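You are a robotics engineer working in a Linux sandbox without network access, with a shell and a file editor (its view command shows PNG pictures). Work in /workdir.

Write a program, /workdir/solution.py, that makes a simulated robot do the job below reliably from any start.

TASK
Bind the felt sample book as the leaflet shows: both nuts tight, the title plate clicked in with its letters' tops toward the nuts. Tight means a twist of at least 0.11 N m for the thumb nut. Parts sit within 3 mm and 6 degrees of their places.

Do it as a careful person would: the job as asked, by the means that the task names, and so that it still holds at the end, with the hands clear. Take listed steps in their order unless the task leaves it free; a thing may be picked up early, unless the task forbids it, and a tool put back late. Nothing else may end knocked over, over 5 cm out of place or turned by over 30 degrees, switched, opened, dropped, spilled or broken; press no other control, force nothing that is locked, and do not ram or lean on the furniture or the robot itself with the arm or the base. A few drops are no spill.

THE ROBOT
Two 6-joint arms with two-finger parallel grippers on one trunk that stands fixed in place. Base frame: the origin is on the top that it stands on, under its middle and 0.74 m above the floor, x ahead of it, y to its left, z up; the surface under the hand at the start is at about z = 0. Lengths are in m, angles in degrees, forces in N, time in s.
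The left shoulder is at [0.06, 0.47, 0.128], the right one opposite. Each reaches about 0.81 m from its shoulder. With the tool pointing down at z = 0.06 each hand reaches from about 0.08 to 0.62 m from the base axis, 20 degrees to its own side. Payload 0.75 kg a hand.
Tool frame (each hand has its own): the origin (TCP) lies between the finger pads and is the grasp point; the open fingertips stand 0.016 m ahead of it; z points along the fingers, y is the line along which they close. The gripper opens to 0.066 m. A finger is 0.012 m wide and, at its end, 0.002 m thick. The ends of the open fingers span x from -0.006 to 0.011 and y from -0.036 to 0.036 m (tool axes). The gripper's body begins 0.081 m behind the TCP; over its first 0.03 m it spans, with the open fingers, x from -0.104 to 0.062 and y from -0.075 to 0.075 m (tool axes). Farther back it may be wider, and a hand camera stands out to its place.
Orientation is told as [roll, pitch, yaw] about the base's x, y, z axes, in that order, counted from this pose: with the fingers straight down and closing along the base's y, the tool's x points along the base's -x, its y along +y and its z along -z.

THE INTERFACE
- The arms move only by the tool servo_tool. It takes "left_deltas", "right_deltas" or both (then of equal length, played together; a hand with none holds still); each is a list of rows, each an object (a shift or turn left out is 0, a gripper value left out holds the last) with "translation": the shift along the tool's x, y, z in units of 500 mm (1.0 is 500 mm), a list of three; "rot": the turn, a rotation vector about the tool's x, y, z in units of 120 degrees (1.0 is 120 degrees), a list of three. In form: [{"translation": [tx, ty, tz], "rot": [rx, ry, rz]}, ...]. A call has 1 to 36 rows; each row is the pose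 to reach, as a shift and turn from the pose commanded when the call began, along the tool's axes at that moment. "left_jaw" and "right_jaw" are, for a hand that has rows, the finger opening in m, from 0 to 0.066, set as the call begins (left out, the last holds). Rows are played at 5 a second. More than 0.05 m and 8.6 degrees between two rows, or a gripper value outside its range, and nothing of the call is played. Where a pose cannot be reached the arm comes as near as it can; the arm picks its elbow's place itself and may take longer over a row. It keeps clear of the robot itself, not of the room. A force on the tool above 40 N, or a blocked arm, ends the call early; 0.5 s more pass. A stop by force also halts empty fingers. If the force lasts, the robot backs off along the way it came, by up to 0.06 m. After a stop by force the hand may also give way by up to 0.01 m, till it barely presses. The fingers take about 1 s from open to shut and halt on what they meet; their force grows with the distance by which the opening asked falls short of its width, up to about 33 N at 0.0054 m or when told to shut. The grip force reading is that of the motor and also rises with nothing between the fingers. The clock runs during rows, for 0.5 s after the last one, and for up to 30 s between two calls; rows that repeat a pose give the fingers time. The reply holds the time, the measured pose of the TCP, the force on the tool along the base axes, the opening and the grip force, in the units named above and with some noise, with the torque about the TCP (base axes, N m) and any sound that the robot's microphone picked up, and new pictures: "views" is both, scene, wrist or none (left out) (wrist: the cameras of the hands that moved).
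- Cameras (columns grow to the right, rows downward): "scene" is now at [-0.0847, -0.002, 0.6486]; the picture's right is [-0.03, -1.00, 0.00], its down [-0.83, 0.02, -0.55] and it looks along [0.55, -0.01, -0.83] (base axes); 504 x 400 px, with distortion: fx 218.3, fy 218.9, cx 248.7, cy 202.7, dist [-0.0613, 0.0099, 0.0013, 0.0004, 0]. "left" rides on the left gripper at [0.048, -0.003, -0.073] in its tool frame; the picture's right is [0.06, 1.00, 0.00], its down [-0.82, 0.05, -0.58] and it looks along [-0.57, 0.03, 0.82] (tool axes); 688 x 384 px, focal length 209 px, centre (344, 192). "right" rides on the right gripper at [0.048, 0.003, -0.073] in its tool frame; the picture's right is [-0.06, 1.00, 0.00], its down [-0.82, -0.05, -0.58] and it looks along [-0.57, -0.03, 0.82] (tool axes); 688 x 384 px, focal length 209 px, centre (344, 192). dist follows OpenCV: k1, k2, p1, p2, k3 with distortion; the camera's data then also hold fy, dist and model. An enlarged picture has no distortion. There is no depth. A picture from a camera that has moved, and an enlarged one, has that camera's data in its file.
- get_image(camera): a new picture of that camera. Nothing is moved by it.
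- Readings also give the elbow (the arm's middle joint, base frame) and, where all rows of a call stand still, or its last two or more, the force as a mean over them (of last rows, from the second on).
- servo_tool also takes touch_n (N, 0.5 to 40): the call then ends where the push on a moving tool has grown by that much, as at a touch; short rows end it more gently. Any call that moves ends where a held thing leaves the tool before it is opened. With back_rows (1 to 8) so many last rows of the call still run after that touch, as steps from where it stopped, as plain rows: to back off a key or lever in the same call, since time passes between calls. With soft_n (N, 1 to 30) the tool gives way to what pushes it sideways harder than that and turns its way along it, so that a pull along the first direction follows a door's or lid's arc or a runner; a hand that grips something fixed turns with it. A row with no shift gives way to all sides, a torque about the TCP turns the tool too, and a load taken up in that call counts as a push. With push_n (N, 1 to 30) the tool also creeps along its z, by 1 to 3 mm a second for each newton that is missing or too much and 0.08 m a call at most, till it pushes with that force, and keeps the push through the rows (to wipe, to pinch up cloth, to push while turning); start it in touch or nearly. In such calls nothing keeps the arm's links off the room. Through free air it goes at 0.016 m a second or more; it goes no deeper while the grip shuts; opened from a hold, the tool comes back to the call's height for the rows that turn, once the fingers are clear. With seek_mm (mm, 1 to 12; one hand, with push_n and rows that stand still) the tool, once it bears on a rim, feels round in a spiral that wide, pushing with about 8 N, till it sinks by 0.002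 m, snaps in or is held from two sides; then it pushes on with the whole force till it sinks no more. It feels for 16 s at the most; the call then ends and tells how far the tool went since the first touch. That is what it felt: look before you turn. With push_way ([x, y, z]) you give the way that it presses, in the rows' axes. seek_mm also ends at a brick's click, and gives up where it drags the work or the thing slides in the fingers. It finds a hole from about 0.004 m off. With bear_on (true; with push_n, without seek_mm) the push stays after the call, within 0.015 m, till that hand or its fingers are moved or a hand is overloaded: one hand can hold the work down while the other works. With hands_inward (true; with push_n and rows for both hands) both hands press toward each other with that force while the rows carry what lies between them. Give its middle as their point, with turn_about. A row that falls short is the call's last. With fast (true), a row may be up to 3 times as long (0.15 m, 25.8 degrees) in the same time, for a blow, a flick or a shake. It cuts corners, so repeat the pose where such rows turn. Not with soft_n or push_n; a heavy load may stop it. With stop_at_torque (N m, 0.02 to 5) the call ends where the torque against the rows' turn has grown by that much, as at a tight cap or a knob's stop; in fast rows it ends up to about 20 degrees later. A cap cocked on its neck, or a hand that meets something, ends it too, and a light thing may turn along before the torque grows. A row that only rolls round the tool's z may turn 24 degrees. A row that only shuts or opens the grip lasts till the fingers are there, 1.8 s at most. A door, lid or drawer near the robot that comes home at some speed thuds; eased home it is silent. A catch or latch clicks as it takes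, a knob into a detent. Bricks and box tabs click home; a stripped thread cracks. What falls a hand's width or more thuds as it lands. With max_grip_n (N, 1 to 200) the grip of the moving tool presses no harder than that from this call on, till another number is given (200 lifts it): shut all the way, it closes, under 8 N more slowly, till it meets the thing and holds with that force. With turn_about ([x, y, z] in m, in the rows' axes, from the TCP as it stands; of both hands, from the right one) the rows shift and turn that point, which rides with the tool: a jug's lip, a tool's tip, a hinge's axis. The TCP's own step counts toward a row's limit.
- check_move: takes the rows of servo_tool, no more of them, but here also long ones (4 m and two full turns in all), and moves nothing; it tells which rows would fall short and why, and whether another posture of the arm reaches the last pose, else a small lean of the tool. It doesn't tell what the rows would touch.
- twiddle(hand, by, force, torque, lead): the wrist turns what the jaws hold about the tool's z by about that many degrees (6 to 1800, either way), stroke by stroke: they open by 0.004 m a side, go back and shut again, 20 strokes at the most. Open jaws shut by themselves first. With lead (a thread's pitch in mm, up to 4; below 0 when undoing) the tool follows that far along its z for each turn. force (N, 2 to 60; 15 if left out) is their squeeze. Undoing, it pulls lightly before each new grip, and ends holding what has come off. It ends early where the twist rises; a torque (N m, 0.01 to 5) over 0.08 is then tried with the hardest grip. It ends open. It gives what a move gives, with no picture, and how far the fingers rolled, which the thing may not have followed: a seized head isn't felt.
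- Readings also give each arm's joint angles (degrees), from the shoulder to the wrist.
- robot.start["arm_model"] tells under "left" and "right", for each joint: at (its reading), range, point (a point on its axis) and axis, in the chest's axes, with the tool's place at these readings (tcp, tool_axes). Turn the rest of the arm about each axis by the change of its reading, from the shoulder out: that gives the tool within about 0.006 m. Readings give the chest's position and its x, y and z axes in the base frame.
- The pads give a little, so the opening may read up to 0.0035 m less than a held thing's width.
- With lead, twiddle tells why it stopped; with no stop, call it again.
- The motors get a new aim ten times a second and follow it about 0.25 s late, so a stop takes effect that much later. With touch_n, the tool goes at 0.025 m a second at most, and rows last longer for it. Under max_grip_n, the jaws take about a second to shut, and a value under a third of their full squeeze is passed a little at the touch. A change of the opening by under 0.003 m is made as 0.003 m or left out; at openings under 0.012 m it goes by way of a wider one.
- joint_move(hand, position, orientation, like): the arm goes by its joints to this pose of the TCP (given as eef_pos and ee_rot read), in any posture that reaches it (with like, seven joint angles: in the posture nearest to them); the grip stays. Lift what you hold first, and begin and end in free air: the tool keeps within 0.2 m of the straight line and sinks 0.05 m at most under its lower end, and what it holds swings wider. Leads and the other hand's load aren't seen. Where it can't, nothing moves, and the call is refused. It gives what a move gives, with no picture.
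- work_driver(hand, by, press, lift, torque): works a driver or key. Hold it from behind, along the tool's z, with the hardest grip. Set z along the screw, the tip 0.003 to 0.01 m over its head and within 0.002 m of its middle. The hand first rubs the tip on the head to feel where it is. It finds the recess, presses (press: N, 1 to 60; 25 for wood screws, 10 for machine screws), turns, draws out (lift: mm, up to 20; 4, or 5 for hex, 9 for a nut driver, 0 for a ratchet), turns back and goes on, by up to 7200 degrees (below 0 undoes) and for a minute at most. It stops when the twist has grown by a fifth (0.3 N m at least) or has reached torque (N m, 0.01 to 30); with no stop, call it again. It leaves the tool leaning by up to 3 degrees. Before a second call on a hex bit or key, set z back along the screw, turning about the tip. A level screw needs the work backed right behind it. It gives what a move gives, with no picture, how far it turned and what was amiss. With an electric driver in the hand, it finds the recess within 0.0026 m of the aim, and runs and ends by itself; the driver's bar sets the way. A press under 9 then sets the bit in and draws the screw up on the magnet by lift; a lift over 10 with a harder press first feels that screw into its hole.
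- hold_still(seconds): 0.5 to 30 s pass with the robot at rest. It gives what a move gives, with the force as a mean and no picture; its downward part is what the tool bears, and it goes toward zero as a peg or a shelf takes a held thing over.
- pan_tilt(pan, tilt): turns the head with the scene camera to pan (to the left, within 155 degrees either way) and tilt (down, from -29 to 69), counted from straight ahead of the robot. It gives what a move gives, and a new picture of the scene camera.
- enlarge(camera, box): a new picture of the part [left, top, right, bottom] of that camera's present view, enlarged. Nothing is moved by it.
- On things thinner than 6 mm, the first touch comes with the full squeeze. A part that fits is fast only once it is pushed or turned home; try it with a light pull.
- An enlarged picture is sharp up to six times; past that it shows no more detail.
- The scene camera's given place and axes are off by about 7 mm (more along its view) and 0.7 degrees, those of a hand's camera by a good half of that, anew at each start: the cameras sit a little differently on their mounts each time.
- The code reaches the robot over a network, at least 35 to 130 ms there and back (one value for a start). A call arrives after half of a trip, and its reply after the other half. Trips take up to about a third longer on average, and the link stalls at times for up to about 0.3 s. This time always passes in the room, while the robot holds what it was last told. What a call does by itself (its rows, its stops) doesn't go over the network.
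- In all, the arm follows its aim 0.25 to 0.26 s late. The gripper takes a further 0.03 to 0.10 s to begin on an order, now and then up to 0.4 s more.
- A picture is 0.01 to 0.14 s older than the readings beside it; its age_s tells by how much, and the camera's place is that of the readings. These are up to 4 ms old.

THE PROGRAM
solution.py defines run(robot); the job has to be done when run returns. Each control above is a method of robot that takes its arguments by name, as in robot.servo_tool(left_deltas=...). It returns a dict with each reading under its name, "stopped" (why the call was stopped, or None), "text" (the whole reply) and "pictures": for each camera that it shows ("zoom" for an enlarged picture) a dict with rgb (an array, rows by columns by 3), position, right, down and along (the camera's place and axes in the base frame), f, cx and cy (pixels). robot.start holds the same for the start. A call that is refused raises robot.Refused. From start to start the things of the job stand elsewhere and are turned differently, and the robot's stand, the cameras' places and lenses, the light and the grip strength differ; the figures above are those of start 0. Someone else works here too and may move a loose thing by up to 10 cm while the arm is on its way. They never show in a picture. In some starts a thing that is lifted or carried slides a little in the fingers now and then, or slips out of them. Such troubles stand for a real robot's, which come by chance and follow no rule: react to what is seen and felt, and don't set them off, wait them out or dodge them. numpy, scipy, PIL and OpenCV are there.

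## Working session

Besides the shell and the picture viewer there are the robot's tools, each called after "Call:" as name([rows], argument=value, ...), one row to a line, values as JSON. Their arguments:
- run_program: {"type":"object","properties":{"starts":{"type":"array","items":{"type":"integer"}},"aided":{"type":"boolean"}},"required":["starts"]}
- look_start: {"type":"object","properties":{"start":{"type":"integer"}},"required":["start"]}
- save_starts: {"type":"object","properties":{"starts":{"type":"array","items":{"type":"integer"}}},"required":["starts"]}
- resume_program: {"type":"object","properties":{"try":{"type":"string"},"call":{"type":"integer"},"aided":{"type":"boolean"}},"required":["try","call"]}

Start 0 reads:
clock: 0.0
left_eef_pos: [0.3274, 0.1302, 0.2199]
left_ee_rot: [0.8, 0.6, -0.2]
left_force: [-0.1, 0.2, 1.0]
left_torque: [-0.02, -0.01, -0.04]
left_opening: 0.0661
left_gripper_force: 0.0
left_joint angles: [51.8, 15.3, 0.0, 71.3, 0.0, 94.4, 51.5]
left_elbow: [0.1439, 0.363, 0.4019]
right_eef_pos: [0.3339, -0.112, 0.2197]
right_ee_rot: [-0.7, 0.7, 0.3]
right_force: [0.6, 0.8, -0.5]
right_torque: [-0.01, -0.01, -0.01]
right_opening: 0.0661
right_gripper_force: 0.1
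right_joint angles: [52.5, 19.3, 0.0, 65.3, 0.1, 96.3, 52.2]
right_elbow: [0.1551, -0.347, 0.3911]
chest position: [0.0001, 0.0001, 0.128]
chest axes: [[1.0, 0.0004, 0.0], [-0.0004, 1.0, 0.0], [0.0, 0.0, 1.0]]
head pan, tilt: [-1.5, 56.5]
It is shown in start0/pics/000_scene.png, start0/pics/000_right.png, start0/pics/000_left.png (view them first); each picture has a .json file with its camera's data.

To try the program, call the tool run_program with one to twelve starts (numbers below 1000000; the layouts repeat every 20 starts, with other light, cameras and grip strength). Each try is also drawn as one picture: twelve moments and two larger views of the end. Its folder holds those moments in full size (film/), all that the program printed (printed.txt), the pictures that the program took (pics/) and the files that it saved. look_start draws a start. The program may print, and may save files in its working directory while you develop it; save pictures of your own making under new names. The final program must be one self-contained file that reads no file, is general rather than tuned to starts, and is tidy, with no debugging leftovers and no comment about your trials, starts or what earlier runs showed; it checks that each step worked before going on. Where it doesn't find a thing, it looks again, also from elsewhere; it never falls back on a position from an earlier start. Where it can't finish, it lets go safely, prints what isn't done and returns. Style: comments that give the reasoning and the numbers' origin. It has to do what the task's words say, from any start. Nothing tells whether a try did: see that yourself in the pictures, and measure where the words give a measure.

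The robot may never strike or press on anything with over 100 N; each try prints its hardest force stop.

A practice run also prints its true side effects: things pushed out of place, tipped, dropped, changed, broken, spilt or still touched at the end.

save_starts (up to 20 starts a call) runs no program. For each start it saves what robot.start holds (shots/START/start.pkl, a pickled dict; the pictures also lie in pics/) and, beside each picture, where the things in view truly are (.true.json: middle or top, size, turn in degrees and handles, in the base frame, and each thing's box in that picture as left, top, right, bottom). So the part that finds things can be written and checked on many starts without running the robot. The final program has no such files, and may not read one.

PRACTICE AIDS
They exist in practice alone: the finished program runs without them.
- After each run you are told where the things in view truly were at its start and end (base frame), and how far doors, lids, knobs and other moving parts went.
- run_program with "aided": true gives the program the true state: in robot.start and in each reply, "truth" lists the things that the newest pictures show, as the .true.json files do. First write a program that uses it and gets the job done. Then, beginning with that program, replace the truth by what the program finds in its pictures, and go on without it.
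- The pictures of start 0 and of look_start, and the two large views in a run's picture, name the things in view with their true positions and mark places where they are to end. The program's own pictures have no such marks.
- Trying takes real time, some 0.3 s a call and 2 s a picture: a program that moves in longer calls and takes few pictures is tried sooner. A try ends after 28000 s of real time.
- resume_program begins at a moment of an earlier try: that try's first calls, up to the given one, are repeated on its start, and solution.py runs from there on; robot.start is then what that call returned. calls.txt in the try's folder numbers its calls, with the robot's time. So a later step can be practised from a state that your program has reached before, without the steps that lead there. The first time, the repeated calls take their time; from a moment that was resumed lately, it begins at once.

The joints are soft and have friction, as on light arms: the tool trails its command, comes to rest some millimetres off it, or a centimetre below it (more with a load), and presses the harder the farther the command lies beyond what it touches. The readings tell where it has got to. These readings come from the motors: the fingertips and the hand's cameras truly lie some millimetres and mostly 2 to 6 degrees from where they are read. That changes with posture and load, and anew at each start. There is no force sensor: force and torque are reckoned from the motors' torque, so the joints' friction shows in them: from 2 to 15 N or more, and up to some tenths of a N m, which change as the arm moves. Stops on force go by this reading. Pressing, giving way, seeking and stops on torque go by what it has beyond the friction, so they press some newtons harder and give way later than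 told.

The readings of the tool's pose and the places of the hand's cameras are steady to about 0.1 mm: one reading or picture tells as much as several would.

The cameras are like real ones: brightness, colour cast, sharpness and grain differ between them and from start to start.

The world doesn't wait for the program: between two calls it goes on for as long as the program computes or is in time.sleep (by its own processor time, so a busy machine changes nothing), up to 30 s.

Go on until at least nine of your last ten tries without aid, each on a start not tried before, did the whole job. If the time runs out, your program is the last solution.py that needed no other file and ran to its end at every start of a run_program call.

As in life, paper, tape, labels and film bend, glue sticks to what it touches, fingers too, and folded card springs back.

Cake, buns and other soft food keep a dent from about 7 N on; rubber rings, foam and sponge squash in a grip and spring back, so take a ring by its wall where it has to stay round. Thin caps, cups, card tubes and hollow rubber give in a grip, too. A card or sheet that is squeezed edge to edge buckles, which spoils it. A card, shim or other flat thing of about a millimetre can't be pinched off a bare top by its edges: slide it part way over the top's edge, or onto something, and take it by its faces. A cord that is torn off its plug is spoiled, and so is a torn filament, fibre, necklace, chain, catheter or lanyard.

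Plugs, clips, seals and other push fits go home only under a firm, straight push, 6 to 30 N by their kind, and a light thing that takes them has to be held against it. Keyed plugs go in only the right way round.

```bash
cd /workdir; ls -laR . | head -50; cat start0/pics/*.json
```

```text
.:
total 16
drwxr-xr-x  4 agent agent 4096 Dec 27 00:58 .
drwxr-xr-x 22 root  root  4096 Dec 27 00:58 ..
drwxr-xr-x  2 agent agent 4096 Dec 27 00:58 pics
drwxr-xr-x  3 agent agent 4096 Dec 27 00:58 start0

./pics:
total 8
drwxr-xr-x 2 agent agent 4096 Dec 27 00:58 .
drwxr-xr-x 4 agent agent 4096 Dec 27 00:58 ..

./start0:
total 12
drwxr-xr-x 3 agent agent 4096 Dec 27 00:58 .
drwxr-xr-x 4 agent agent 4096 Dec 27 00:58 ..
drwxr-xr-x 2 agent agent 4096 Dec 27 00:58 pics

./start0/pics:
total 992
drwxr-xr-x 2 agent agent   4096 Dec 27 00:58 .
drwxr-xr-x 3 agent agent   4096 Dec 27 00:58 ..
-rw-r--r-- 1 agent agent    197 Jan  1  1970 000_left.json
-rw-r--r-- 1 agent agent 438347 Jan  1  1970 000_left.png
-rw-r--r-- 1 agent agent    199 Jan  1  1970 000_right.json
-rw-r--r-- 1 agent agent 310145 Jan  1  1970 000_right.png
-rw-r--r-- 1 agent agent    278 Jan  1  1970 000_scene.json
-rw-r--r-- 1 agent agent 241050 Jan  1  1970 000_scene.png
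{"position": [0.2811, 0.1263, 0.2939], "right": [-0.0567, 0.9983, 0.0149], "down": [0.8222, 0.0383, 0.568], "along": [0.5664, 0.0444, -0.8229], "f": 208.6, "cx": 344.0, "cy": 192.0, "age_s": 0.017}{"position": [0.2868, -0.1083, 0.2931], "right": [0.0522, 0.9986, -0.0123], "down": [0.8233, -0.036, 0.5665], "along": [0.5652, -0.0397, -0.824], "f": 208.6, "cx": 344.0, "cy": 192.0, "age_s": 0.023}{"position": [-0.0847, -0.002, 0.6486], "right": [-0.0261, -0.9997, 0.0], "down": [-0.8333, 0.0218, -0.5524], "along": [0.5522, -0.0144, -0.8336], "f": 218.3, "cx": 248.7, "cy": 202.7, "fy": 218.9, "dist": [-0.0613, 0.0099, 0.0013, 0.0004, 0], "model": "radial", "age_s": 0.042}
```

View /workdir/start0/pics/000_scene.png

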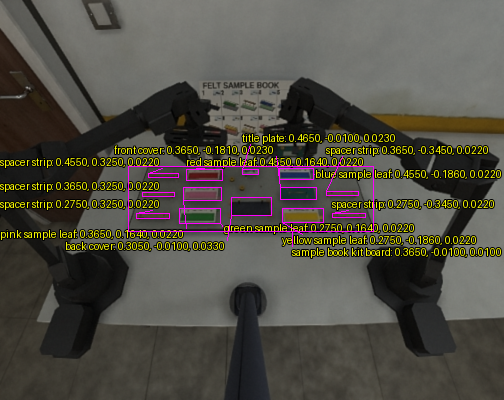

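View /workdir/start0/pics/000_right.png

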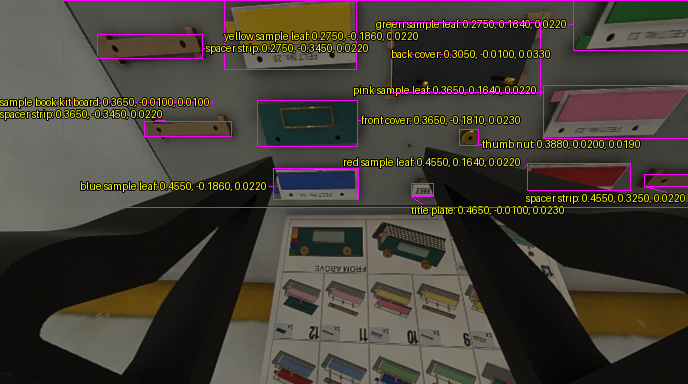

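View /workdir/start0/pics/000_left.png

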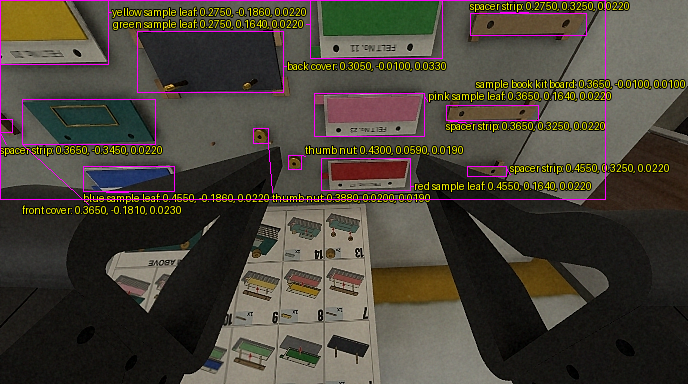

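Call:
save_starts(starts=[0,1,2,3,4,5,6,7,8,9,10,11,12,13,14,15,16,17,18,19])

```text
shots/0: start.pkl, pics/000_scene.true.json, pics/000_right.true.json, pics/000_left.true.json
shots/1: start.pkl, pics/000_scene.true.json, pics/000_right.true.json, pics/000_left.true.json
shots/2: start.pkl, pics/000_scene.true.json, pics/000_right.true.json, pics/000_left.true.json
shots/3: start.pkl, pics/000_scene.true.json, pics/000_right.true.json, pics/000_left.true.json
shots/4: start.pkl, pics/000_scene.true.json, pics/000_right.true.json, pics/000_left.true.json
shots/5: start.pkl, pics/000_scene.true.json, pics/000_right.true.json, pics/000_left.true.json
shots/6: start.pkl, pics/000_scene.true.json, pics/000_right.true.json, pics/000_left.true.json
shots/7: start.pkl, pics/000_scene.true.json, pics/000_right.true.json, pics/000_left.true.json
shots/8: start.pkl, pics/000_scene.true.json, pics/000_right.true.json, pics/000_left.true.json
shots/9: start.pkl, pics/000_scene.true.json, pics/000_right.true.json, pics/000_left.true.json
shots/10: start.pkl, pics/000_scene.true.json, pics/000_right.true.json, pics/000_left.true.json
shots/11: start.pkl, pics/000_scene.true.json, pics/000_right.true.json, pics/000_left.true.json
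shots/12: start.pkl, pics/000_scene.true.json, pics/000_right.true.json, pics/000_left.true.json
shots/13: start.pkl, pics/000_scene.true.json, pics/000_right.true.json, pics/000_left.true.json
shots/14: start.pkl, pics/000_scene.true.json, pics/000_right.true.json, pics/000_left.true.json
shots/15: start.pkl, pics/000_scene.true.json, pics/000_right.true.json, pics/000_left.true.json
shots/16: start.pkl, pics/000_scene.true.json, pics/000_right.true.json, pics/000_left.true.json
shots/17: start.pkl, pics/000_scene.true.json, pics/000_right.true.json, pics/000_left.true.json
shots/18: start.pkl, pics/000_scene.true.json, pics/000_right.true.json, pics/000_left.true.json
shots/19: start.pkl, pics/000_scene.true.json, pics/000_right.true.json, pics/000_left.true.json
```

```bash
cd /workdir; nproc; free -g; python3 -c "import cv2, scipy, numpy, PIL; print(cv2.__version__, scipy.__version__, numpy.__version__, PIL.__version__)"; pip list 2>/dev/null
```

```text
2
               total        used        free      shared  buff/cache   available
Mem:               3           0           3           0           0           3
Swap:              0           0           0
4.12.0 1.16.1 2.3.5 12.3.0
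```

```bash
cd /workdir; ls -R shots/0; python3 -c "
import json
d=json.load(open('shots/0/pics/000_scene.true.json'))
print(json.dumps(d,indent=0)[:6000].replace('\n',' '))
import pickle
s=pickle.load(open('shots/0/start.pkl','rb'))
for k,v in s.items():
    if k!='pictures': print(k,':',v)
    else:
        for c,p in v.items(): print(c,{a:(b.shape if hasattr(b,'shape') and a=='rgb' else b) for a,b in p.items()})
"
```

```text
shots/0:
pics
start.pkl

shots/0/pics:
000_left.json
000_left.png
000_left.true.json
000_right.json
000_right.png
000_right.true.json
000_scene.json
000_scene.png
000_scene.true.json
{ "time_s": 0.0, "things": [ { "name": "green sample leaf", "centre": [ 0.275, 0.164, 0.022 ], "size": [ 0.133, 0.052, 0.005 ], "yaw": -90.0, "tilt": 0, "foot_top_z": [ 0.02, 0.025 ], "box": [ 179, 208, 220, 223 ] }, { "name": "spacer strip", "centre": [ 0.275, 0.325, 0.022 ], "size": [ 0.114, 0.016, 0.003 ], "yaw": -90.0, "tilt": 0, "foot_top_z": [ 0.02, 0.023 ], "box": [ 136, 213, 169, 218 ] }, { "name": "blue sample leaf", "centre": [ 0.455, -0.186, 0.022 ], "size": [ 0.133, 0.052, 0.005 ], "yaw": -90.0, "tilt": 0, "foot_top_z": [ 0.02, 0.025 ], "box": [ 279, 168, 313, 179 ] }, { "name": "spacer strip", "centre": [ 0.365, 0.325, 0.022 ], "size": [ 0.114, 0.016, 0.003 ], "yaw": -90.0, "tilt": 0, "foot_top_z": [ 0.02, 0.023 ], "box": [ 142, 192, 174, 196 ] }, { "name": "red sample leaf", "centre": [ 0.455, 0.164, 0.022 ], "size": [ 0.133, 0.052, 0.005 ], "yaw": -90.0, "tilt": 0, "foot_top_z": [ 0.02, 0.025 ], "box": [ 186, 169, 222, 180 ] }, { "name": "spacer strip", "centre": [ 0.455, 0.325, 0.022 ], "size": [ 0.114, 0.016, 0.003 ], "yaw": -90.0, "tilt": 0, "foot_top_z": [ 0.02, 0.023 ], "box": [ 148, 173, 178, 177 ] }, { "name": "yellow sample leaf", "centre": [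 0.275, -0.186, 0.022 ], "size": [ 0.133, 0.052, 0.005 ], "yaw": -90.0, "tilt": 0, "foot_top_z": [ 0.02, 0.025 ], "box": [ 282, 208, 323, 222 ] }, { "name": "spacer strip", "centre": [ 0.275, -0.345, 0.022 ], "size": [ 0.114, 0.016, 0.003 ], "yaw": -90.0, "tilt": 0, "foot_top_z": [ 0.02, 0.023 ], "box": [ 332, 213, 365, 217 ] }, { "name": "pink sample leaf", "centre": [ 0.365, 0.164, 0.022 ], "size": [ 0.133, 0.052, 0.005 ], "yaw": -90.0, "tilt": 0, "foot_top_z": [ 0.02, 0.025 ], "box": [ 183, 187, 221, 200 ] }, { "name": "spacer strip", "centre": [ 0.365, -0.345, 0.022 ], "size": [ 0.114, 0.016, 0.003 ], "yaw": -90.0, "tilt": 0, "foot_top_z": [ 0.02, 0.023 ], "box": [ 326, 191, 358, 195 ] }, { "name": "front cover", "centre": [ 0.365, -0.181, 0.023 ], "size": [ 0.122, 0.052, 0.005 ], "yaw": -90.0, "tilt": 0, "foot_top_z": [ 0.02, 0.025 ], "box": [ 280, 187, 316, 199 ] }, { "name": "thumb nut", "centre": [ 0.43, 0.059, 0.019 ], "size": [ 0.018, 0.018, 0.013 ], "yaw": 75.0, "tilt": 0, "foot_top_z": [ 0.012, 0.025 ] }, { "name": "thumb nut", "centre": [ 0.388, 0.02, 0.019 ], "size": [ 0.018, 0.018, 0.013 ], "yaw": -176.0, "tilt": 0, "foot_top_z": [ 0.012, 0.025 ] }, { "name": "title plate", "centre": [ 0.465, -0.01, 0.023 ], "size": [ 0.06, 0.02, 0.006 ], "yaw": -90.0, "tilt": 0, "foot_top_z": [ 0.02, 0.026 ], "box": [ 242, 169, 258, 174 ] }, { "name": "back cover", "centre": [ 0.305, -0.01, 0.033 ], "size": [ 0.138, 0.056, 0.042 ], "yaw": -90.0, "tilt": 0, "foot_top_z": [ 0.012, 0.054 ], "box": [ 231, 197, 271, 215 ] }, { "name": "sample book kit board", "centre": [ 0.365, -0.01, 0.01 ], "size": [ 0.83, 0.28, 0.02 ], "yaw": -90.0, "tilt": 0, "foot_top_z": [ 0.0, 0.02 ], "box": [ 128, 166, 373, 231 ] } ] }
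stopped : None
text : clock: 0.0
left_eef_pos: [0.3274, 0.1302, 0.2199]
left_ee_rot: [0.8, 0.6, -0.2]
left_force: [-0.1, 0.2, 1.0]
left_torque: [-0.02, -0.01, -0.04]
left_opening: 0.0661
left_gripper_force: 0.0
left_joint angles: [51.8, 15.3, 0.0, 71.3, 0.0, 94.4, 51.5]
left_elbow: [0.1439, 0.363, 0.4019]
right_eef_pos: [0.3339, -0.112, 0.2197]
right_ee_rot: [-0.7, 0.7, 0.3]
right_force: [0.6, 0.8, -0.5]
right_torque: [-0.01, -0.01, -0.01]
right_opening: 0.0661
right_gripper_force: 0.1
right_joint angles: [52.5, 19.3, 0.0, 65.3, 0.1, 96.3, 52.2]
right_elbow: [0.1551, -0.347, 0.3911]
chest position: [0.0001, 0.0001, 0.128]
chest axes: [[1.0, 0.0004, 0.0], [-0.0004, 1.0, 0.0], [0.0, 0.0, 1.0]]
head pan, tilt: [-1.5, 56.5]
clock : 0.0
left_eef_pos : [0.3274, 0.1302, 0.2199]
left_ee_rot : [0.8, 0.6, -0.2]
left_force : [-0.1, 0.2, 1.0]
left_torque : [-0.02, -0.01, -0.04]
left_opening : 0.0661
left_gripper_force : 0.0
left_joint angles : [51.8, 15.3, 0.0, 71.3, 0.0, 94.4, 51.5]
left_elbow : [0.1439, 0.363, 0.4019]
right_eef_pos : [0.3339, -0.112, 0.2197]
right_ee_rot : [-0.7, 0.7, 0.3]
right_force : [0.6, 0.8, -0.5]
right_torque : [-0.01, -0.01, -0.01]
right_opening : 0.0661
right_gripper_force : 0.1
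right_joint angles : [52.5, 19.3, 0.0, 65.3, 0.1, 96.3, 52.2]
right_elbow : [0.1551, -0.347, 0.3911]
chest position : [0.0001, 0.0001, 0.128]
chest axes : [[1.0, 0.0004, 0.0], [-0.0004, 1.0, 0.0], [0.0, 0.0, 1.0]]
head pan, tilt : [-1.5, 56.5]
scene {'position': array([-0.0847, -0.002 ,  0.6486]), 'right': array([-0.0261, -0.9997,  0.    ]), 'down': array([-0.8333,  0.0218, -0.5524]), 'along': array([ 0.5522, -0.0144, -0.8336]), 'f': 218.3, 'cx': 248.7, 'cy': 202.7, 'fy': 218.9, 'dist': array([-0.0613,  0.0099,  0.0013,  0.0004,  0.    ]), 'model': 'radial', 'age_s': 0.042, 'rgb': (400, 504, 3)}
right {'position': array([ 0.2868, -0.1083,  0.2931]), 'right': array([ 0.0522,  0.9986, -0.0123]), 'down': array([ 0.8233, -0.036 ,  0.5665]), 'along': array([ 0.5652, -0.0397, -0.824 ]), 'f': 208.6, 'cx': 344.0, 'cy': 192.0, 'age_s': 0.023, 'rgb': (384, 688, 3)}
left {'position': array([0.2811, 0.1263, 0.2939]), 'right': array([-0.0567,  0.9983,  0.0149]), 'down': array([0.8222, 0.0383, 0.568 ]), 'along': array([ 0.5664,  0.0444, -0.8229]), 'f': 208.6, 'cx': 344.0, 'cy': 192.0, 'age_s': 0.017, 'rgb': (384, 688, 3)}
arm_model : {'left': {'at': [51.81, 15.29, 0.0, 71.29, -0.01, 94.43, 51.49], 'range': [[-175.0, 175.0], [-104.0, 70.0], [0.0, 0.0], [2.0, 178.0], [-175.0, 175.0], [-105.0, 126.0], [-175.0, 175.0]], 'point': [[0.06, 0.47, -0.048], [0.06, 0.47, 0.0], [0.06, 0.47, 0.0], [0.1444, 0.3627, 0.2737], [0.2679, 0.2058, 0.2856], [0.3296, 0.1273, 0.2916], [0.3285, 0.1288, 0.1869]], 'axis': [[0.0, 0.0, -1.0], [0.7859, 0.6183, 0.0], [0.0, 0.0, 0.0], [0.7859, 0.6183, 0.0], [-0.6172, 0.7845, -0.0596], [0.7859, 0.6183, 0.0001], [0.0108, -0.014, 0.9998]], 'slides': [False, False, False, False, False, False, False], 'tcp': [0.3275, 0.1301, 0.0919], 'tool_axes': [[-0.9999, 0.0047, 0.0101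], [0.0049, 0.9999, 0.0139], [-0.01, 0.0139, -0.9999]]}, 'right': {'at': [52.54, 19.31, 0.0, 65.34, 0.14, 96.33, 52.17], 'range': [[-175.0, 175.0], [-104.0, 70.0], [0.0, 0.0], [2.0, 178.0], [-175.0, 175.0], [-105.0, 126.0], [-175.0, 175.0]], 'point': [[0.06, -0.47, -0.048], [0.06, -0.47, 0.0], [0.06, -0.47, 0.0], [0.1545, -0.3466, 0.2635], [0.2757, -0.1886, 0.2821], [0.3362, -0.1096, 0.2914], [0.3349, -0.1108, 0.1867]], 'axis': [[0.0, 0.0, 1.0], [-0.7937, 0.6083, 0.0], [0.0, 0.0, 0.0], [-0.7937, 0.6083, 0.0], [0.6056, 0.7903, 0.0932], [-0.7939, 0.6081, 0.0023], [-0.0123, -0.0122, -0.9999]], 'slides': [False, False, False, False, False, False, False], 'tcp': [0.3338, -0.112, 0.0917], 'tool_axes': [[-0.9999, -0.0057, 0.0116], [-0.0059, 0.9999, -0.0121], [-0.0115, -0.0122, -0.9999]]}}
```

View /workdir/shots/0/pics/000_scene.png

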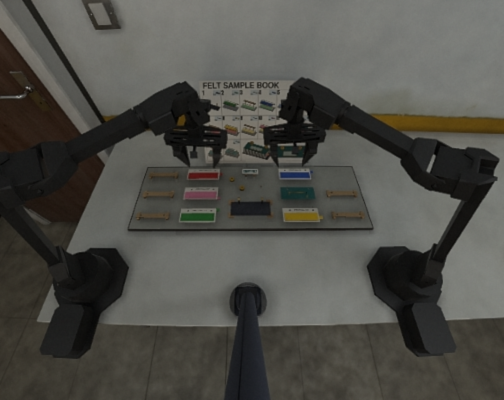

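```bash
cd /workdir; python3 -c "
import json
for s in range(20):
    d=json.load(open(f'shots/{s}/pics/000_scene.true.json'))
    print('---',s)
    for t in d['things']:
        print('  ',t['name'][:14].ljust(14),t['centre'],t['yaw'],t['size'] if s<2 else '', [k for k in t if k not in('name','centre','yaw','size','tilt','foot_top_z','box')] or '')
" | head -150
```

```text
--- 0
   green sample l [0.275, 0.164, 0.022] -90.0 [0.133, 0.052, 0.005] 
   spacer strip   [0.275, 0.325, 0.022] -90.0 [0.114, 0.016, 0.003] 
   blue sample le [0.455, -0.186, 0.022] -90.0 [0.133, 0.052, 0.005] 
   spacer strip   [0.365, 0.325, 0.022] -90.0 [0.114, 0.016, 0.003] 
   red sample lea [0.455, 0.164, 0.022] -90.0 [0.133, 0.052, 0.005] 
   spacer strip   [0.455, 0.325, 0.022] -90.0 [0.114, 0.016, 0.003] 
   yellow sample  [0.275, -0.186, 0.022] -90.0 [0.133, 0.052, 0.005] 
   spacer strip   [0.275, -0.345, 0.022] -90.0 [0.114, 0.016, 0.003] 
   pink sample le [0.365, 0.164, 0.022] -90.0 [0.133, 0.052, 0.005] 
   spacer strip   [0.365, -0.345, 0.022] -90.0 [0.114, 0.016, 0.003] 
   front cover    [0.365, -0.181, 0.023] -90.0 [0.122, 0.052, 0.005] 
   thumb nut      [0.43, 0.059, 0.019] 75.0 [0.018, 0.018, 0.013] 
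   thumb nut      [0.388, 0.02, 0.019] -176.0 [0.018, 0.018, 0.013] 
   title plate    [0.465, -0.01, 0.023] -90.0 [0.06, 0.02, 0.006] 
   back cover     [0.305, -0.01, 0.033] -90.0 [0.138, 0.056, 0.042] 
   sample book ki [0.365, -0.01, 0.01] -90.0 [0.83, 0.28, 0.02] 
--- 1
   green sample l [0.275, 0.164, 0.022] -90.0 [0.133, 0.052, 0.005] 
   spacer strip   [0.275, 0.325, 0.022] -90.0 [0.114, 0.016, 0.003] 
   blue sample le [0.455, -0.186, 0.022] -90.0 [0.133, 0.052, 0.005] 
   spacer strip   [0.365, 0.325, 0.022] -90.0 [0.114, 0.016, 0.003] 
   red sample lea [0.455, 0.164, 0.022] -90.0 [0.133, 0.052, 0.005] 
   spacer strip   [0.455, 0.325, 0.022] -90.0 [0.114, 0.016, 0.003] 
   yellow sample  [0.275, -0.186, 0.022] -90.0 [0.133, 0.052, 0.005] 
   spacer strip   [0.275, -0.345, 0.022] -90.0 [0.114, 0.016, 0.003] 
   pink sample le [0.365, 0.164, 0.022] -90.0 [0.133, 0.052, 0.005] 
   spacer strip   [0.365, -0.345, 0.022] -90.0 [0.114, 0.016, 0.003] 
   front cover    [0.365, -0.181, 0.023] -90.0 [0.122, 0.052, 0.005] 
   thumb nut      [0.47, 0.05, 0.019] 125.0 [0.018, 0.018, 0.013] 
   thumb nut      [0.456, -0.071, 0.019] 67.0 [0.018, 0.018, 0.013] 
   title plate    [0.465, -0.01, 0.023] -90.0 [0.06, 0.02, 0.006] 
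   back cover     [0.305, -0.01, 0.033] -90.0 [0.138, 0.056, 0.042] 
   sample book ki [0.365, -0.01, 0.01] -90.0 [0.83, 0.28, 0.02] 
--- 2
   green sample l [0.275, 0.164, 0.022] -90.0  
   spacer strip   [0.275, 0.325, 0.022] -90.0  
   blue sample le [0.455, -0.186, 0.022] -90.0  
   spacer strip   [0.365, 0.325, 0.022] -90.0  
   red sample lea [0.455, 0.164, 0.022] -90.0  
   spacer strip   [0.455, 0.325, 0.022] -90.0  
   yellow sample  [0.275, -0.186, 0.022] -90.0  
   spacer strip   [0.275, -0.345, 0.022] -90.0  
   pink sample le [0.365, 0.164, 0.022] -90.0  
   spacer strip   [0.365, -0.345, 0.022] -90.0  
   front cover    [0.365, -0.181, 0.023] -90.0  
   thumb nut      [0.388, -0.089, 0.019] 163.0  
   thumb nut      [0.395, -0.013, 0.019] 69.0  
   title plate    [0.465, -0.01, 0.023] -90.0  
   back cover     [0.305, -0.01, 0.033] -90.0  
   sample book ki [0.365, -0.01, 0.01] -90.0  
--- 3
   green sample l [0.275, 0.164, 0.022] -90.0  
   spacer strip   [0.275, 0.325, 0.022] -90.0  
   blue sample le [0.455, -0.186, 0.022] -90.0  
   spacer strip   [0.365, 0.325, 0.022] -90.0  
   red sample lea [0.455, 0.164, 0.022] -90.0  
   spacer strip   [0.455, 0.325, 0.022] -90.0  
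   yellow sample  [0.275, -0.186, 0.022] -90.0  
   spacer strip   [0.275, -0.345, 0.022] -90.0  
   pink sample le [0.365, 0.164, 0.022] -90.0  
   spacer strip   [0.365, -0.345, 0.022] -90.0  
   front cover    [0.365, -0.181, 0.023] -90.0  
   thumb nut      [0.49, 0.051, 0.019] 110.0  
   thumb nut      [0.377, -0.03, 0.019] -80.0  
   title plate    [0.465, -0.01, 0.023] -90.0  
   back cover     [0.305, -0.01, 0.033] -90.0  
   sample book ki [0.365, -0.01, 0.01] -90.0  
--- 4
   green sample l [0.275, 0.214, 0.022] -90.0  
   spacer strip   [0.275, 0.375, 0.022] -90.0  
   blue sample le [0.455, -0.136, 0.022] -90.0  
   spacer strip   [0.365, 0.375, 0.022] -90.0  
   red sample lea [0.455, 0.214, 0.022] -90.0  
   spacer strip   [0.455, 0.375, 0.022] -90.0  
   yellow sample  [0.275, -0.136, 0.022] -90.0  
   spacer strip   [0.275, -0.295, 0.022] -90.0  
   pink sample le [0.365, 0.214, 0.022] -90.0  
   spacer strip   [0.365, -0.295, 0.022] -90.0  
   front cover    [0.365, -0.131, 0.023] -90.0  
   thumb nut      [0.503, 0.069, 0.019] 41.0  
   thumb nut      [0.361, 0.05, 0.019] 50.0  
   title plate    [0.465, 0.04, 0.023] -90.0  
   back cover     [0.305, 0.04, 0.033] -90.0  
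   sample book ki [0.365, 0.04, 0.01] -90.0  
--- 5
   green sample l [0.275, 0.164, 0.022] -90.0  
   spacer strip   [0.275, 0.325, 0.022] -90.0  
   blue sample le [0.455, -0.186, 0.022] -90.0  
   spacer strip   [0.365, 0.325, 0.022] -90.0  
   red sample lea [0.455, 0.164, 0.022] -90.0  
   spacer strip   [0.455, 0.325, 0.022] -90.0  
   yellow sample  [0.275, -0.186, 0.022] -90.0  
   spacer strip   [0.275, -0.345, 0.022] -90.0  
   pink sample le [0.365, 0.164, 0.022] -90.0  
   spacer strip   [0.365, -0.345, 0.022] -90.0  
   front cover    [0.365, -0.181, 0.023] -90.0  
   thumb nut      [0.383, 0.006, 0.019] 89.0  
   thumb nut      [0.465, -0.081, 0.019] 46.0  
   title plate    [0.465, -0.01, 0.023] -90.0  
   back cover     [0.305, -0.01, 0.033] -90.0  
   sample book ki [0.365, -0.01, 0.01] -90.0  
--- 6
   green sample l [0.275, 0.114, 0.022] -90.0  
   spacer strip   [0.275, 0.275, 0.022] -90.0  
   blue sample le [0.455, -0.236, 0.022] -90.0  
   spacer strip   [0.365, 0.275, 0.022] -90.0  
   red sample lea [0.455, 0.114, 0.022] -90.0  
   spacer strip   [0.455, 0.275, 0.022] -90.0  
   yellow sample  [0.275, -0.236, 0.022] -90.0  
   spacer strip   [0.275, -0.395, 0.022] -90.0  
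   pink sample le [0.365, 0.114, 0.022] -90.0  
   spacer strip   [0.365, -0.395, 0.022] -90.0  
   front cover    [0.365, -0.231, 0.023] -90.0  
   thumb nut      [0.423, -0.029, 0.019] -172.0  
   thumb nut      [0.387, -0.145, 0.019] 150.0  
   title plate    [0.465, -0.06, 0.023] -90.0  
   back cover     [0.305, -0.06, 0.033] -90.0  
   sample book ki [0.365, -0.06, 0.01] -90.0  
--- 7
   green sample l [0.275, 0.164, 0.022] -90.0  
   spacer strip   [0.275, 0.325, 0.022] -90.0  
   blue sample le [0.455, -0.186, 0.022] -90.0  
   spacer strip   [0.365, 0.325, 0.022] -90.0  
   red sample lea [0.455, 0.164, 0.022] -90.0  
   spacer strip   [0.455, 0.325, 0.022] -90.0  
   yellow sample  [0.275, -0.186, 0.022] -90.0  
   spacer strip   [0.275, -0.345, 0.022] -90.0  
   pink sample le [0.365, 0.164, 0.022] -90.0  
   spacer strip   [0.365, -0.345, 0.022] -90.0  
   front cover    [0.365, -0.181, 0.023] -90.0  
   thumb nut      [0.449, 0.06, 0.019] -132.0  
   thumb nut      [0.4, 0.072, 0.019] -149.0  
   title plate    [0.465, -0.01, 0.023] -90.0  
   back cover     [0.305, -0.01, 0.033] -90.0  
   sample book ki [0.365, -0.01, 0.01] -90.0  
--- 8
   green sample l [0.275, 0.164, 0.022] -90.0  
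   spacer strip   [0.275, 0.325, 0.022] -90.0  
   blue sample le [0.455, -0.186, 0.022] -90.0  
   spacer strip   [0.365, 0.325, 0.022] -90.0  
   red sample lea [0.455, 0.164, 0.022] -90.0  
   spacer strip   [0.455, 0.325, 0.022] -90.0  
   yellow sample  [0.275, -0.186, 0.022] -90.0  
   spacer strip   [0.275, -0.345, 0.022] -90.0  
   pink sample le [0.365, 0.164, 0.022] -90.0  
   spacer strip   [0.365, -0.345, 0.022] -90.0  
   front cover    [0.365, -0.181, 0.023] -90.0  
   thumb nut      [0.485, 0.068, 0.019] 78.0  
   thumb nut      [0.43, -0.072, 0.019] -56.0  Exception ignored on flushing sys.stdout:
BrokenPipeError: [Errno 32] Broken pipe
```

```bash
cd /workdir; python3 -c "
from PIL import Image
W=Image.new('RGB',(504*4,400*5))
for s in range(20):
    W.paste(Image.open(f'shots/{s}/pics/000_scene.png'),((s%4)*504,(s//4)*400))
W.save('pics/all_scene.png')
"
```

```text
(no output)
```

View /workdir/pics/all_scene.png

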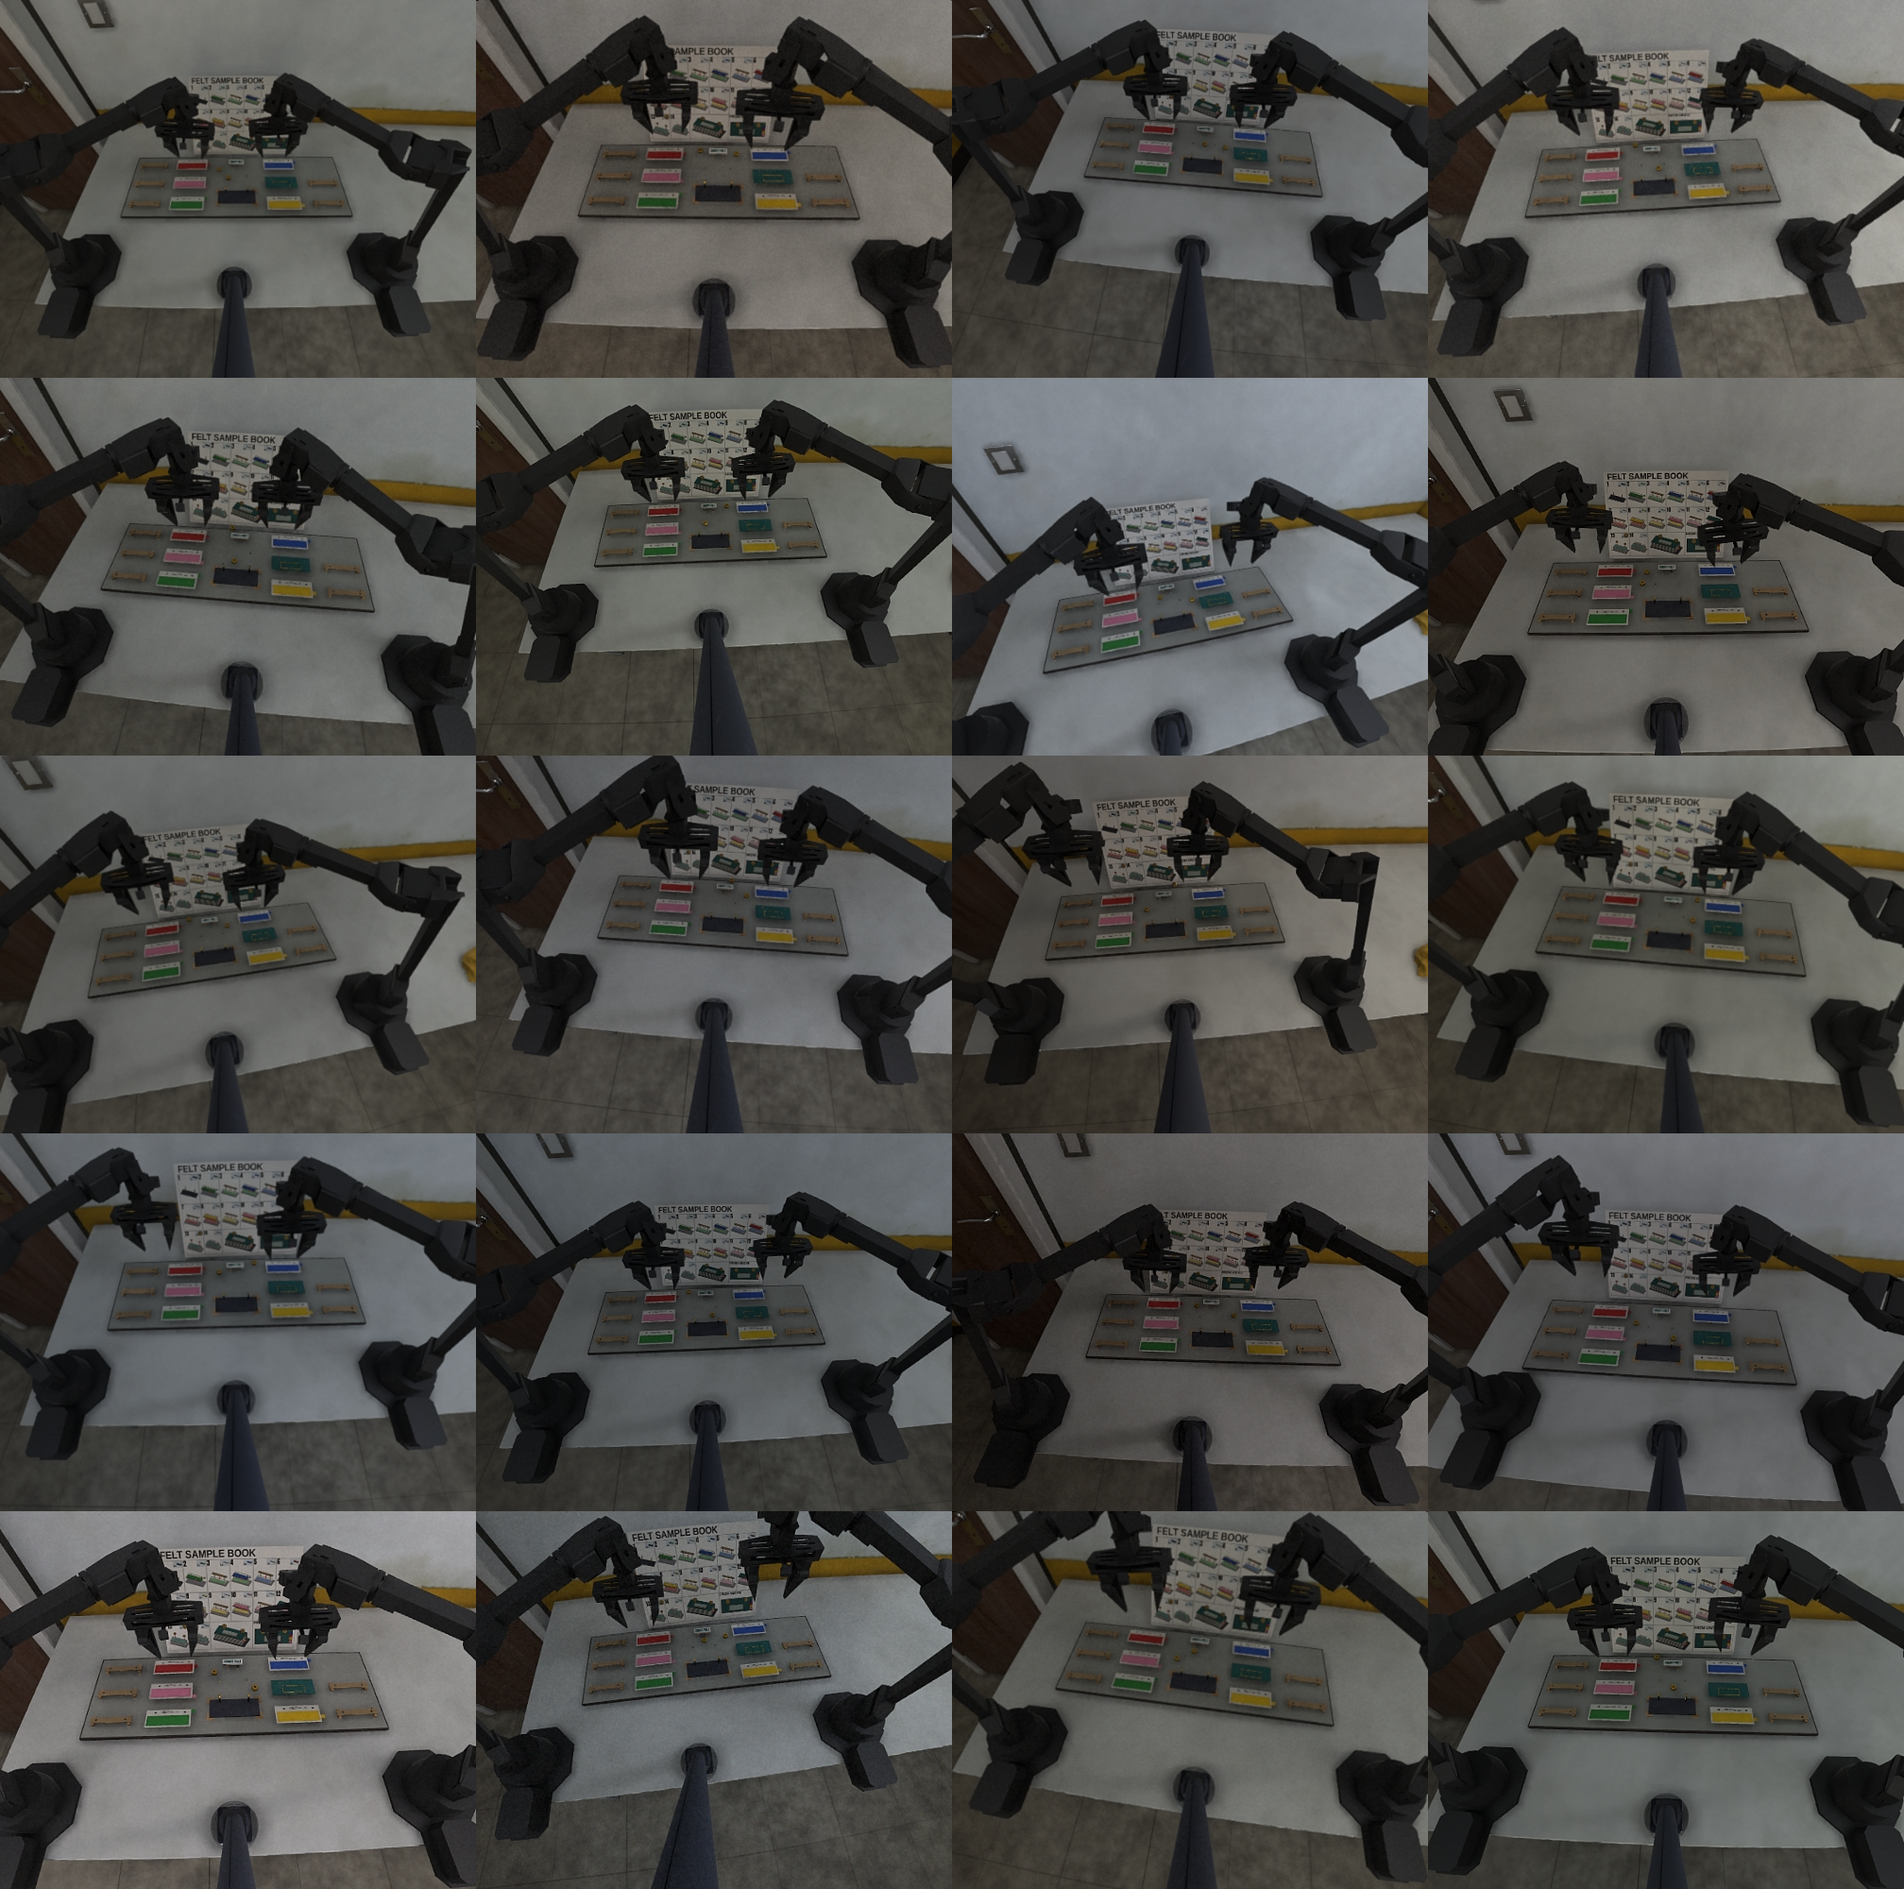

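```bash
cd /workdir; python3 -c "
import json,pickle
import numpy as np
for s in range(20):
    d=json.load(open(f'shots/{s}/pics/000_scene.true.json'))
    b=[t for t in d['things'] if 'board' in t['name']][0]
    st=pickle.load(open(f'shots/{s}/start.pkl','rb'))
    c=np.array(b['centre'])
    sig=[(t['name'][:3],tuple(np.round(np.array(t['centre'])-c,3)[:2]),t['yaw']) for t in d['things'] if 'nut' not in t['name']]
    print(s,b['centre'],b['yaw'],[tuple(map(float,np.round(np.array(t['centre'])-c,3))) for t in d['things'] if 'nut' in t['name']],hash(str(sig))%1000,st['left_eef_pos'],st['right_eef_pos'],st['head pan, tilt'],st['chest position'], round(st['pictures']['scene']['f']), round(st['pictures']['left']['f']),round(st['pictures']['right']['f']))
"
cat > solution.py <<'EOF'
import numpy as np
from PIL import Image
def run(robot):
    # move arms apart and read the leaflet
    rows=lambda s:[{"translation":[0,s*0.04*(i+1)/0.5,0],"rot":[0,0,0]} for i in range(4)]
    r=robot.servo_tool(left_deltas=rows(1),right_deltas=rows(-1),views="both")
    print(r['text'])
    r=robot.pan_tilt(pan=0,tilt=40)
    print(r['text'])
    p=r['pictures']['scene']
    def proj(P):
        d=np.array(P)-p['position']
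        return p['cx']+p['f']*d@p['right']/(d@p['along']),p['cy']+p['f']*d@p['down']/(d@p['along'])
    u,v=proj([0.6,-0.01,0.15])
    print(u,v)
    for box in ([u-70,v-55,u+70,v+55],[u-60,v-55,u+10,v+5],[u-10,v-55,u+60,v+5],[u-60,v-10,u+10,v+50],[u-10,v-10,u+60,v+50]):
        r=robot.enlarge(camera="scene",box=[int(b) for b in box])
        print(r['text'], {k:(v if k!='rgb' else v.shape) for k,v in r['pictures']['zoom'].items()})
EOF
```

```text
0 [0.365, -0.01, 0.01] -90.0 [(0.065, 0.069, 0.009), (0.023, 0.03, 0.009)] 686 [0.3274, 0.1302, 0.2199] [0.3339, -0.112, 0.2197] [-1.5, 56.5] [0.0001, 0.0001, 0.128] 218 209 209
1 [0.365, -0.01, 0.01] -90.0 [(0.105, 0.06, 0.009), (0.091, -0.061, 0.009)] 686 [0.3346, 0.1116, 0.2557] [0.2686, -0.1063, 0.2771] [1.0, 58.4] [-0.0, -0.0001, 0.128] 256 209 209
2 [0.365, -0.01, 0.01] -90.0 [(0.023, -0.079, 0.009), (0.03, -0.003, 0.009)] 686 [0.3313, 0.1203, 0.2196] [0.3252, -0.1361, 0.2196] [5.4, 65.6] [-0.0001, -0.0001, 0.128] 220 209 209
3 [0.365, -0.01, 0.01] -90.0 [(0.125, 0.061, 0.009), (0.012, -0.02, 0.009)] 686 [0.3257, 0.1361, 0.2616] [0.3625, -0.2065, 0.2205] [-4.2, 59.3] [-0.0003, 0.0001, 0.128] 238 209 209
4 [0.365, 0.04, 0.01] -90.0 [(0.138, 0.029, 0.009), (-0.004, 0.01, 0.009)] 686 [0.3173, 0.1545, 0.2412] [0.3466, -0.0669, 0.219] [5.2, 57.9] [0.0002, -0.0001, 0.1279] 250 209 209
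5 [0.365, -0.01, 0.01] -90.0 [(0.018, 0.016, 0.009), (0.1, -0.071, 0.009)] 686 [0.3284, 0.128, 0.22] [0.3237, -0.1395, 0.2203] [-3.2, 65.2] [0.0002, -0.0001, 0.1281] 214 209 209
6 [0.365, -0.06, 0.01] -90.0 [(0.058, 0.031, 0.009), (0.022, -0.085, 0.009)] 686 [0.2813, 0.0646, 0.2711] [0.3204, -0.2686, 0.2626] [-12.9, 45.3] [0.0, -0.0002, 0.128] 227 209 209
7 [0.365, -0.01, 0.01] -90.0 [(0.084, 0.07, 0.009), (0.035, 0.082, 0.009)] 686 [0.3676, 0.1973, 0.2203] [0.3159, -0.1543, 0.2201] [-0.1, 49.5] [0.0001, -0.0001, 0.1281] 255 209 209
8 [0.365, -0.01, 0.01] -90.0 [(0.12, 0.078, 0.009), (0.065, -0.062, 0.009)] 686 [0.3259, 0.1347, 0.2605] [0.3272, -0.1319, 0.2198] [-9.6, 55.7] [-0.0, -0.0001, 0.1279] 228 209 209
9 [0.365, -0.01, 0.01] -90.0 [(0.135, -0.024, 0.009), (0.067, -0.079, 0.009)] 686 [0.2726, 0.0943, 0.2783] [0.3199, -0.1486, 0.2204] [4.1, 63.2] [-0.0001, -0.0001, 0.1281] 232 209 209
10 [0.365, 0.04, 0.01] -90.0 [(0.159, -0.044, 0.001), (0.032, 0.066, 0.009)] 686 [0.2856, 0.2089, 0.2935] [0.3473, -0.0654, 0.2191] [-5.2, 62.4] [-0.0001, 0.0, 0.1279] 220 209 209
11 [0.365, 0.04, 0.01] -90.0 [(0.021, -0.071, 0.009), (0.11, -0.084, 0.009)] 686 [0.3492, 0.2281, 0.2209] [0.3435, -0.0804, 0.2192] [5.6, 60.0] [-0.0001, 0.0001, 0.1279] 254 209 209
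12 [0.365, -0.01, 0.01] -90.0 [(0.112, -0.069, 0.009), (0.072, 0.057, 0.009)] 686 [0.3675, 0.197, 0.2197] [0.3257, -0.1344, 0.2199] [-1.3, 62.9] [-0.0, -0.0001, 0.1277] 240 209 209
13 [0.365, -0.01, 0.01] -90.0 [(0.113, 0.068, 0.009), (-0.004, -0.021, 0.009)] 686 [0.3329, 0.1151, 0.2193] [0.359, -0.2122, 0.2202] [-3.1, 57.7] [-0.0001, -0.0, 0.1281] 218 209 209
14 [0.365, -0.06, 0.01] -90.0 [(0.041, -0.08, 0.009), (0.083, 0.055, 0.009)] 686 [0.3353, 0.1065, 0.2194] [0.3661, -0.1988, 0.2201] [2.2, 54.3] [0.0001, 0.0001, 0.1279] 234 209 209
15 [0.315, 0.04, 0.01] -90.0 [(0.046, 0.082, 0.009), (-0.007, -0.045, 0.009)] 927 [0.2944, 0.1962, 0.308] [0.3311, -0.1197, 0.2196] [3.2, 54.2] [0.0002, 0.0001, 0.128] 245 209 209
16 [0.365, -0.01, 0.01] -90.0 [(0.002, -0.061, 0.009), (0.063, 0.056, 0.009)] 686 [0.3315, 0.1178, 0.2193] [0.3229, -0.1408, 0.2202] [-3.0, 57.1] [0.0002, 0.0, 0.1281] 282 209 209
17 [0.365, -0.06, 0.01] -90.0 [(0.067, -0.081, 0.009), (0.057, -0.002, 0.009)] 686 [0.3367, 0.1052, 0.2193] [0.2919, -0.1996, 0.3081] [-7.2, 65.2] [-0.0002, -0.0, 0.1279] 228 209 209
18 [0.365, 0.04, 0.01] -90.0 [(0.018, 0.064, 0.009), (0.056, 0.013, 0.009)] 686 [0.3137, 0.1618, 0.2848] [0.3335, -0.115, 0.2428] [8.3, 63.5] [-0.0, 0.0, 0.1278] 256 209 209
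19 [0.365, -0.01, 0.01] -90.0 [(0.004, -0.003, 0.009), (0.128, 0.054, 0.009)] 686 [0.3262, 0.1336, 0.2198] [0.3198, -0.1497, 0.2478] [1.7, 56.8] [0.0, -0.0, 0.128] 264 209 209
```

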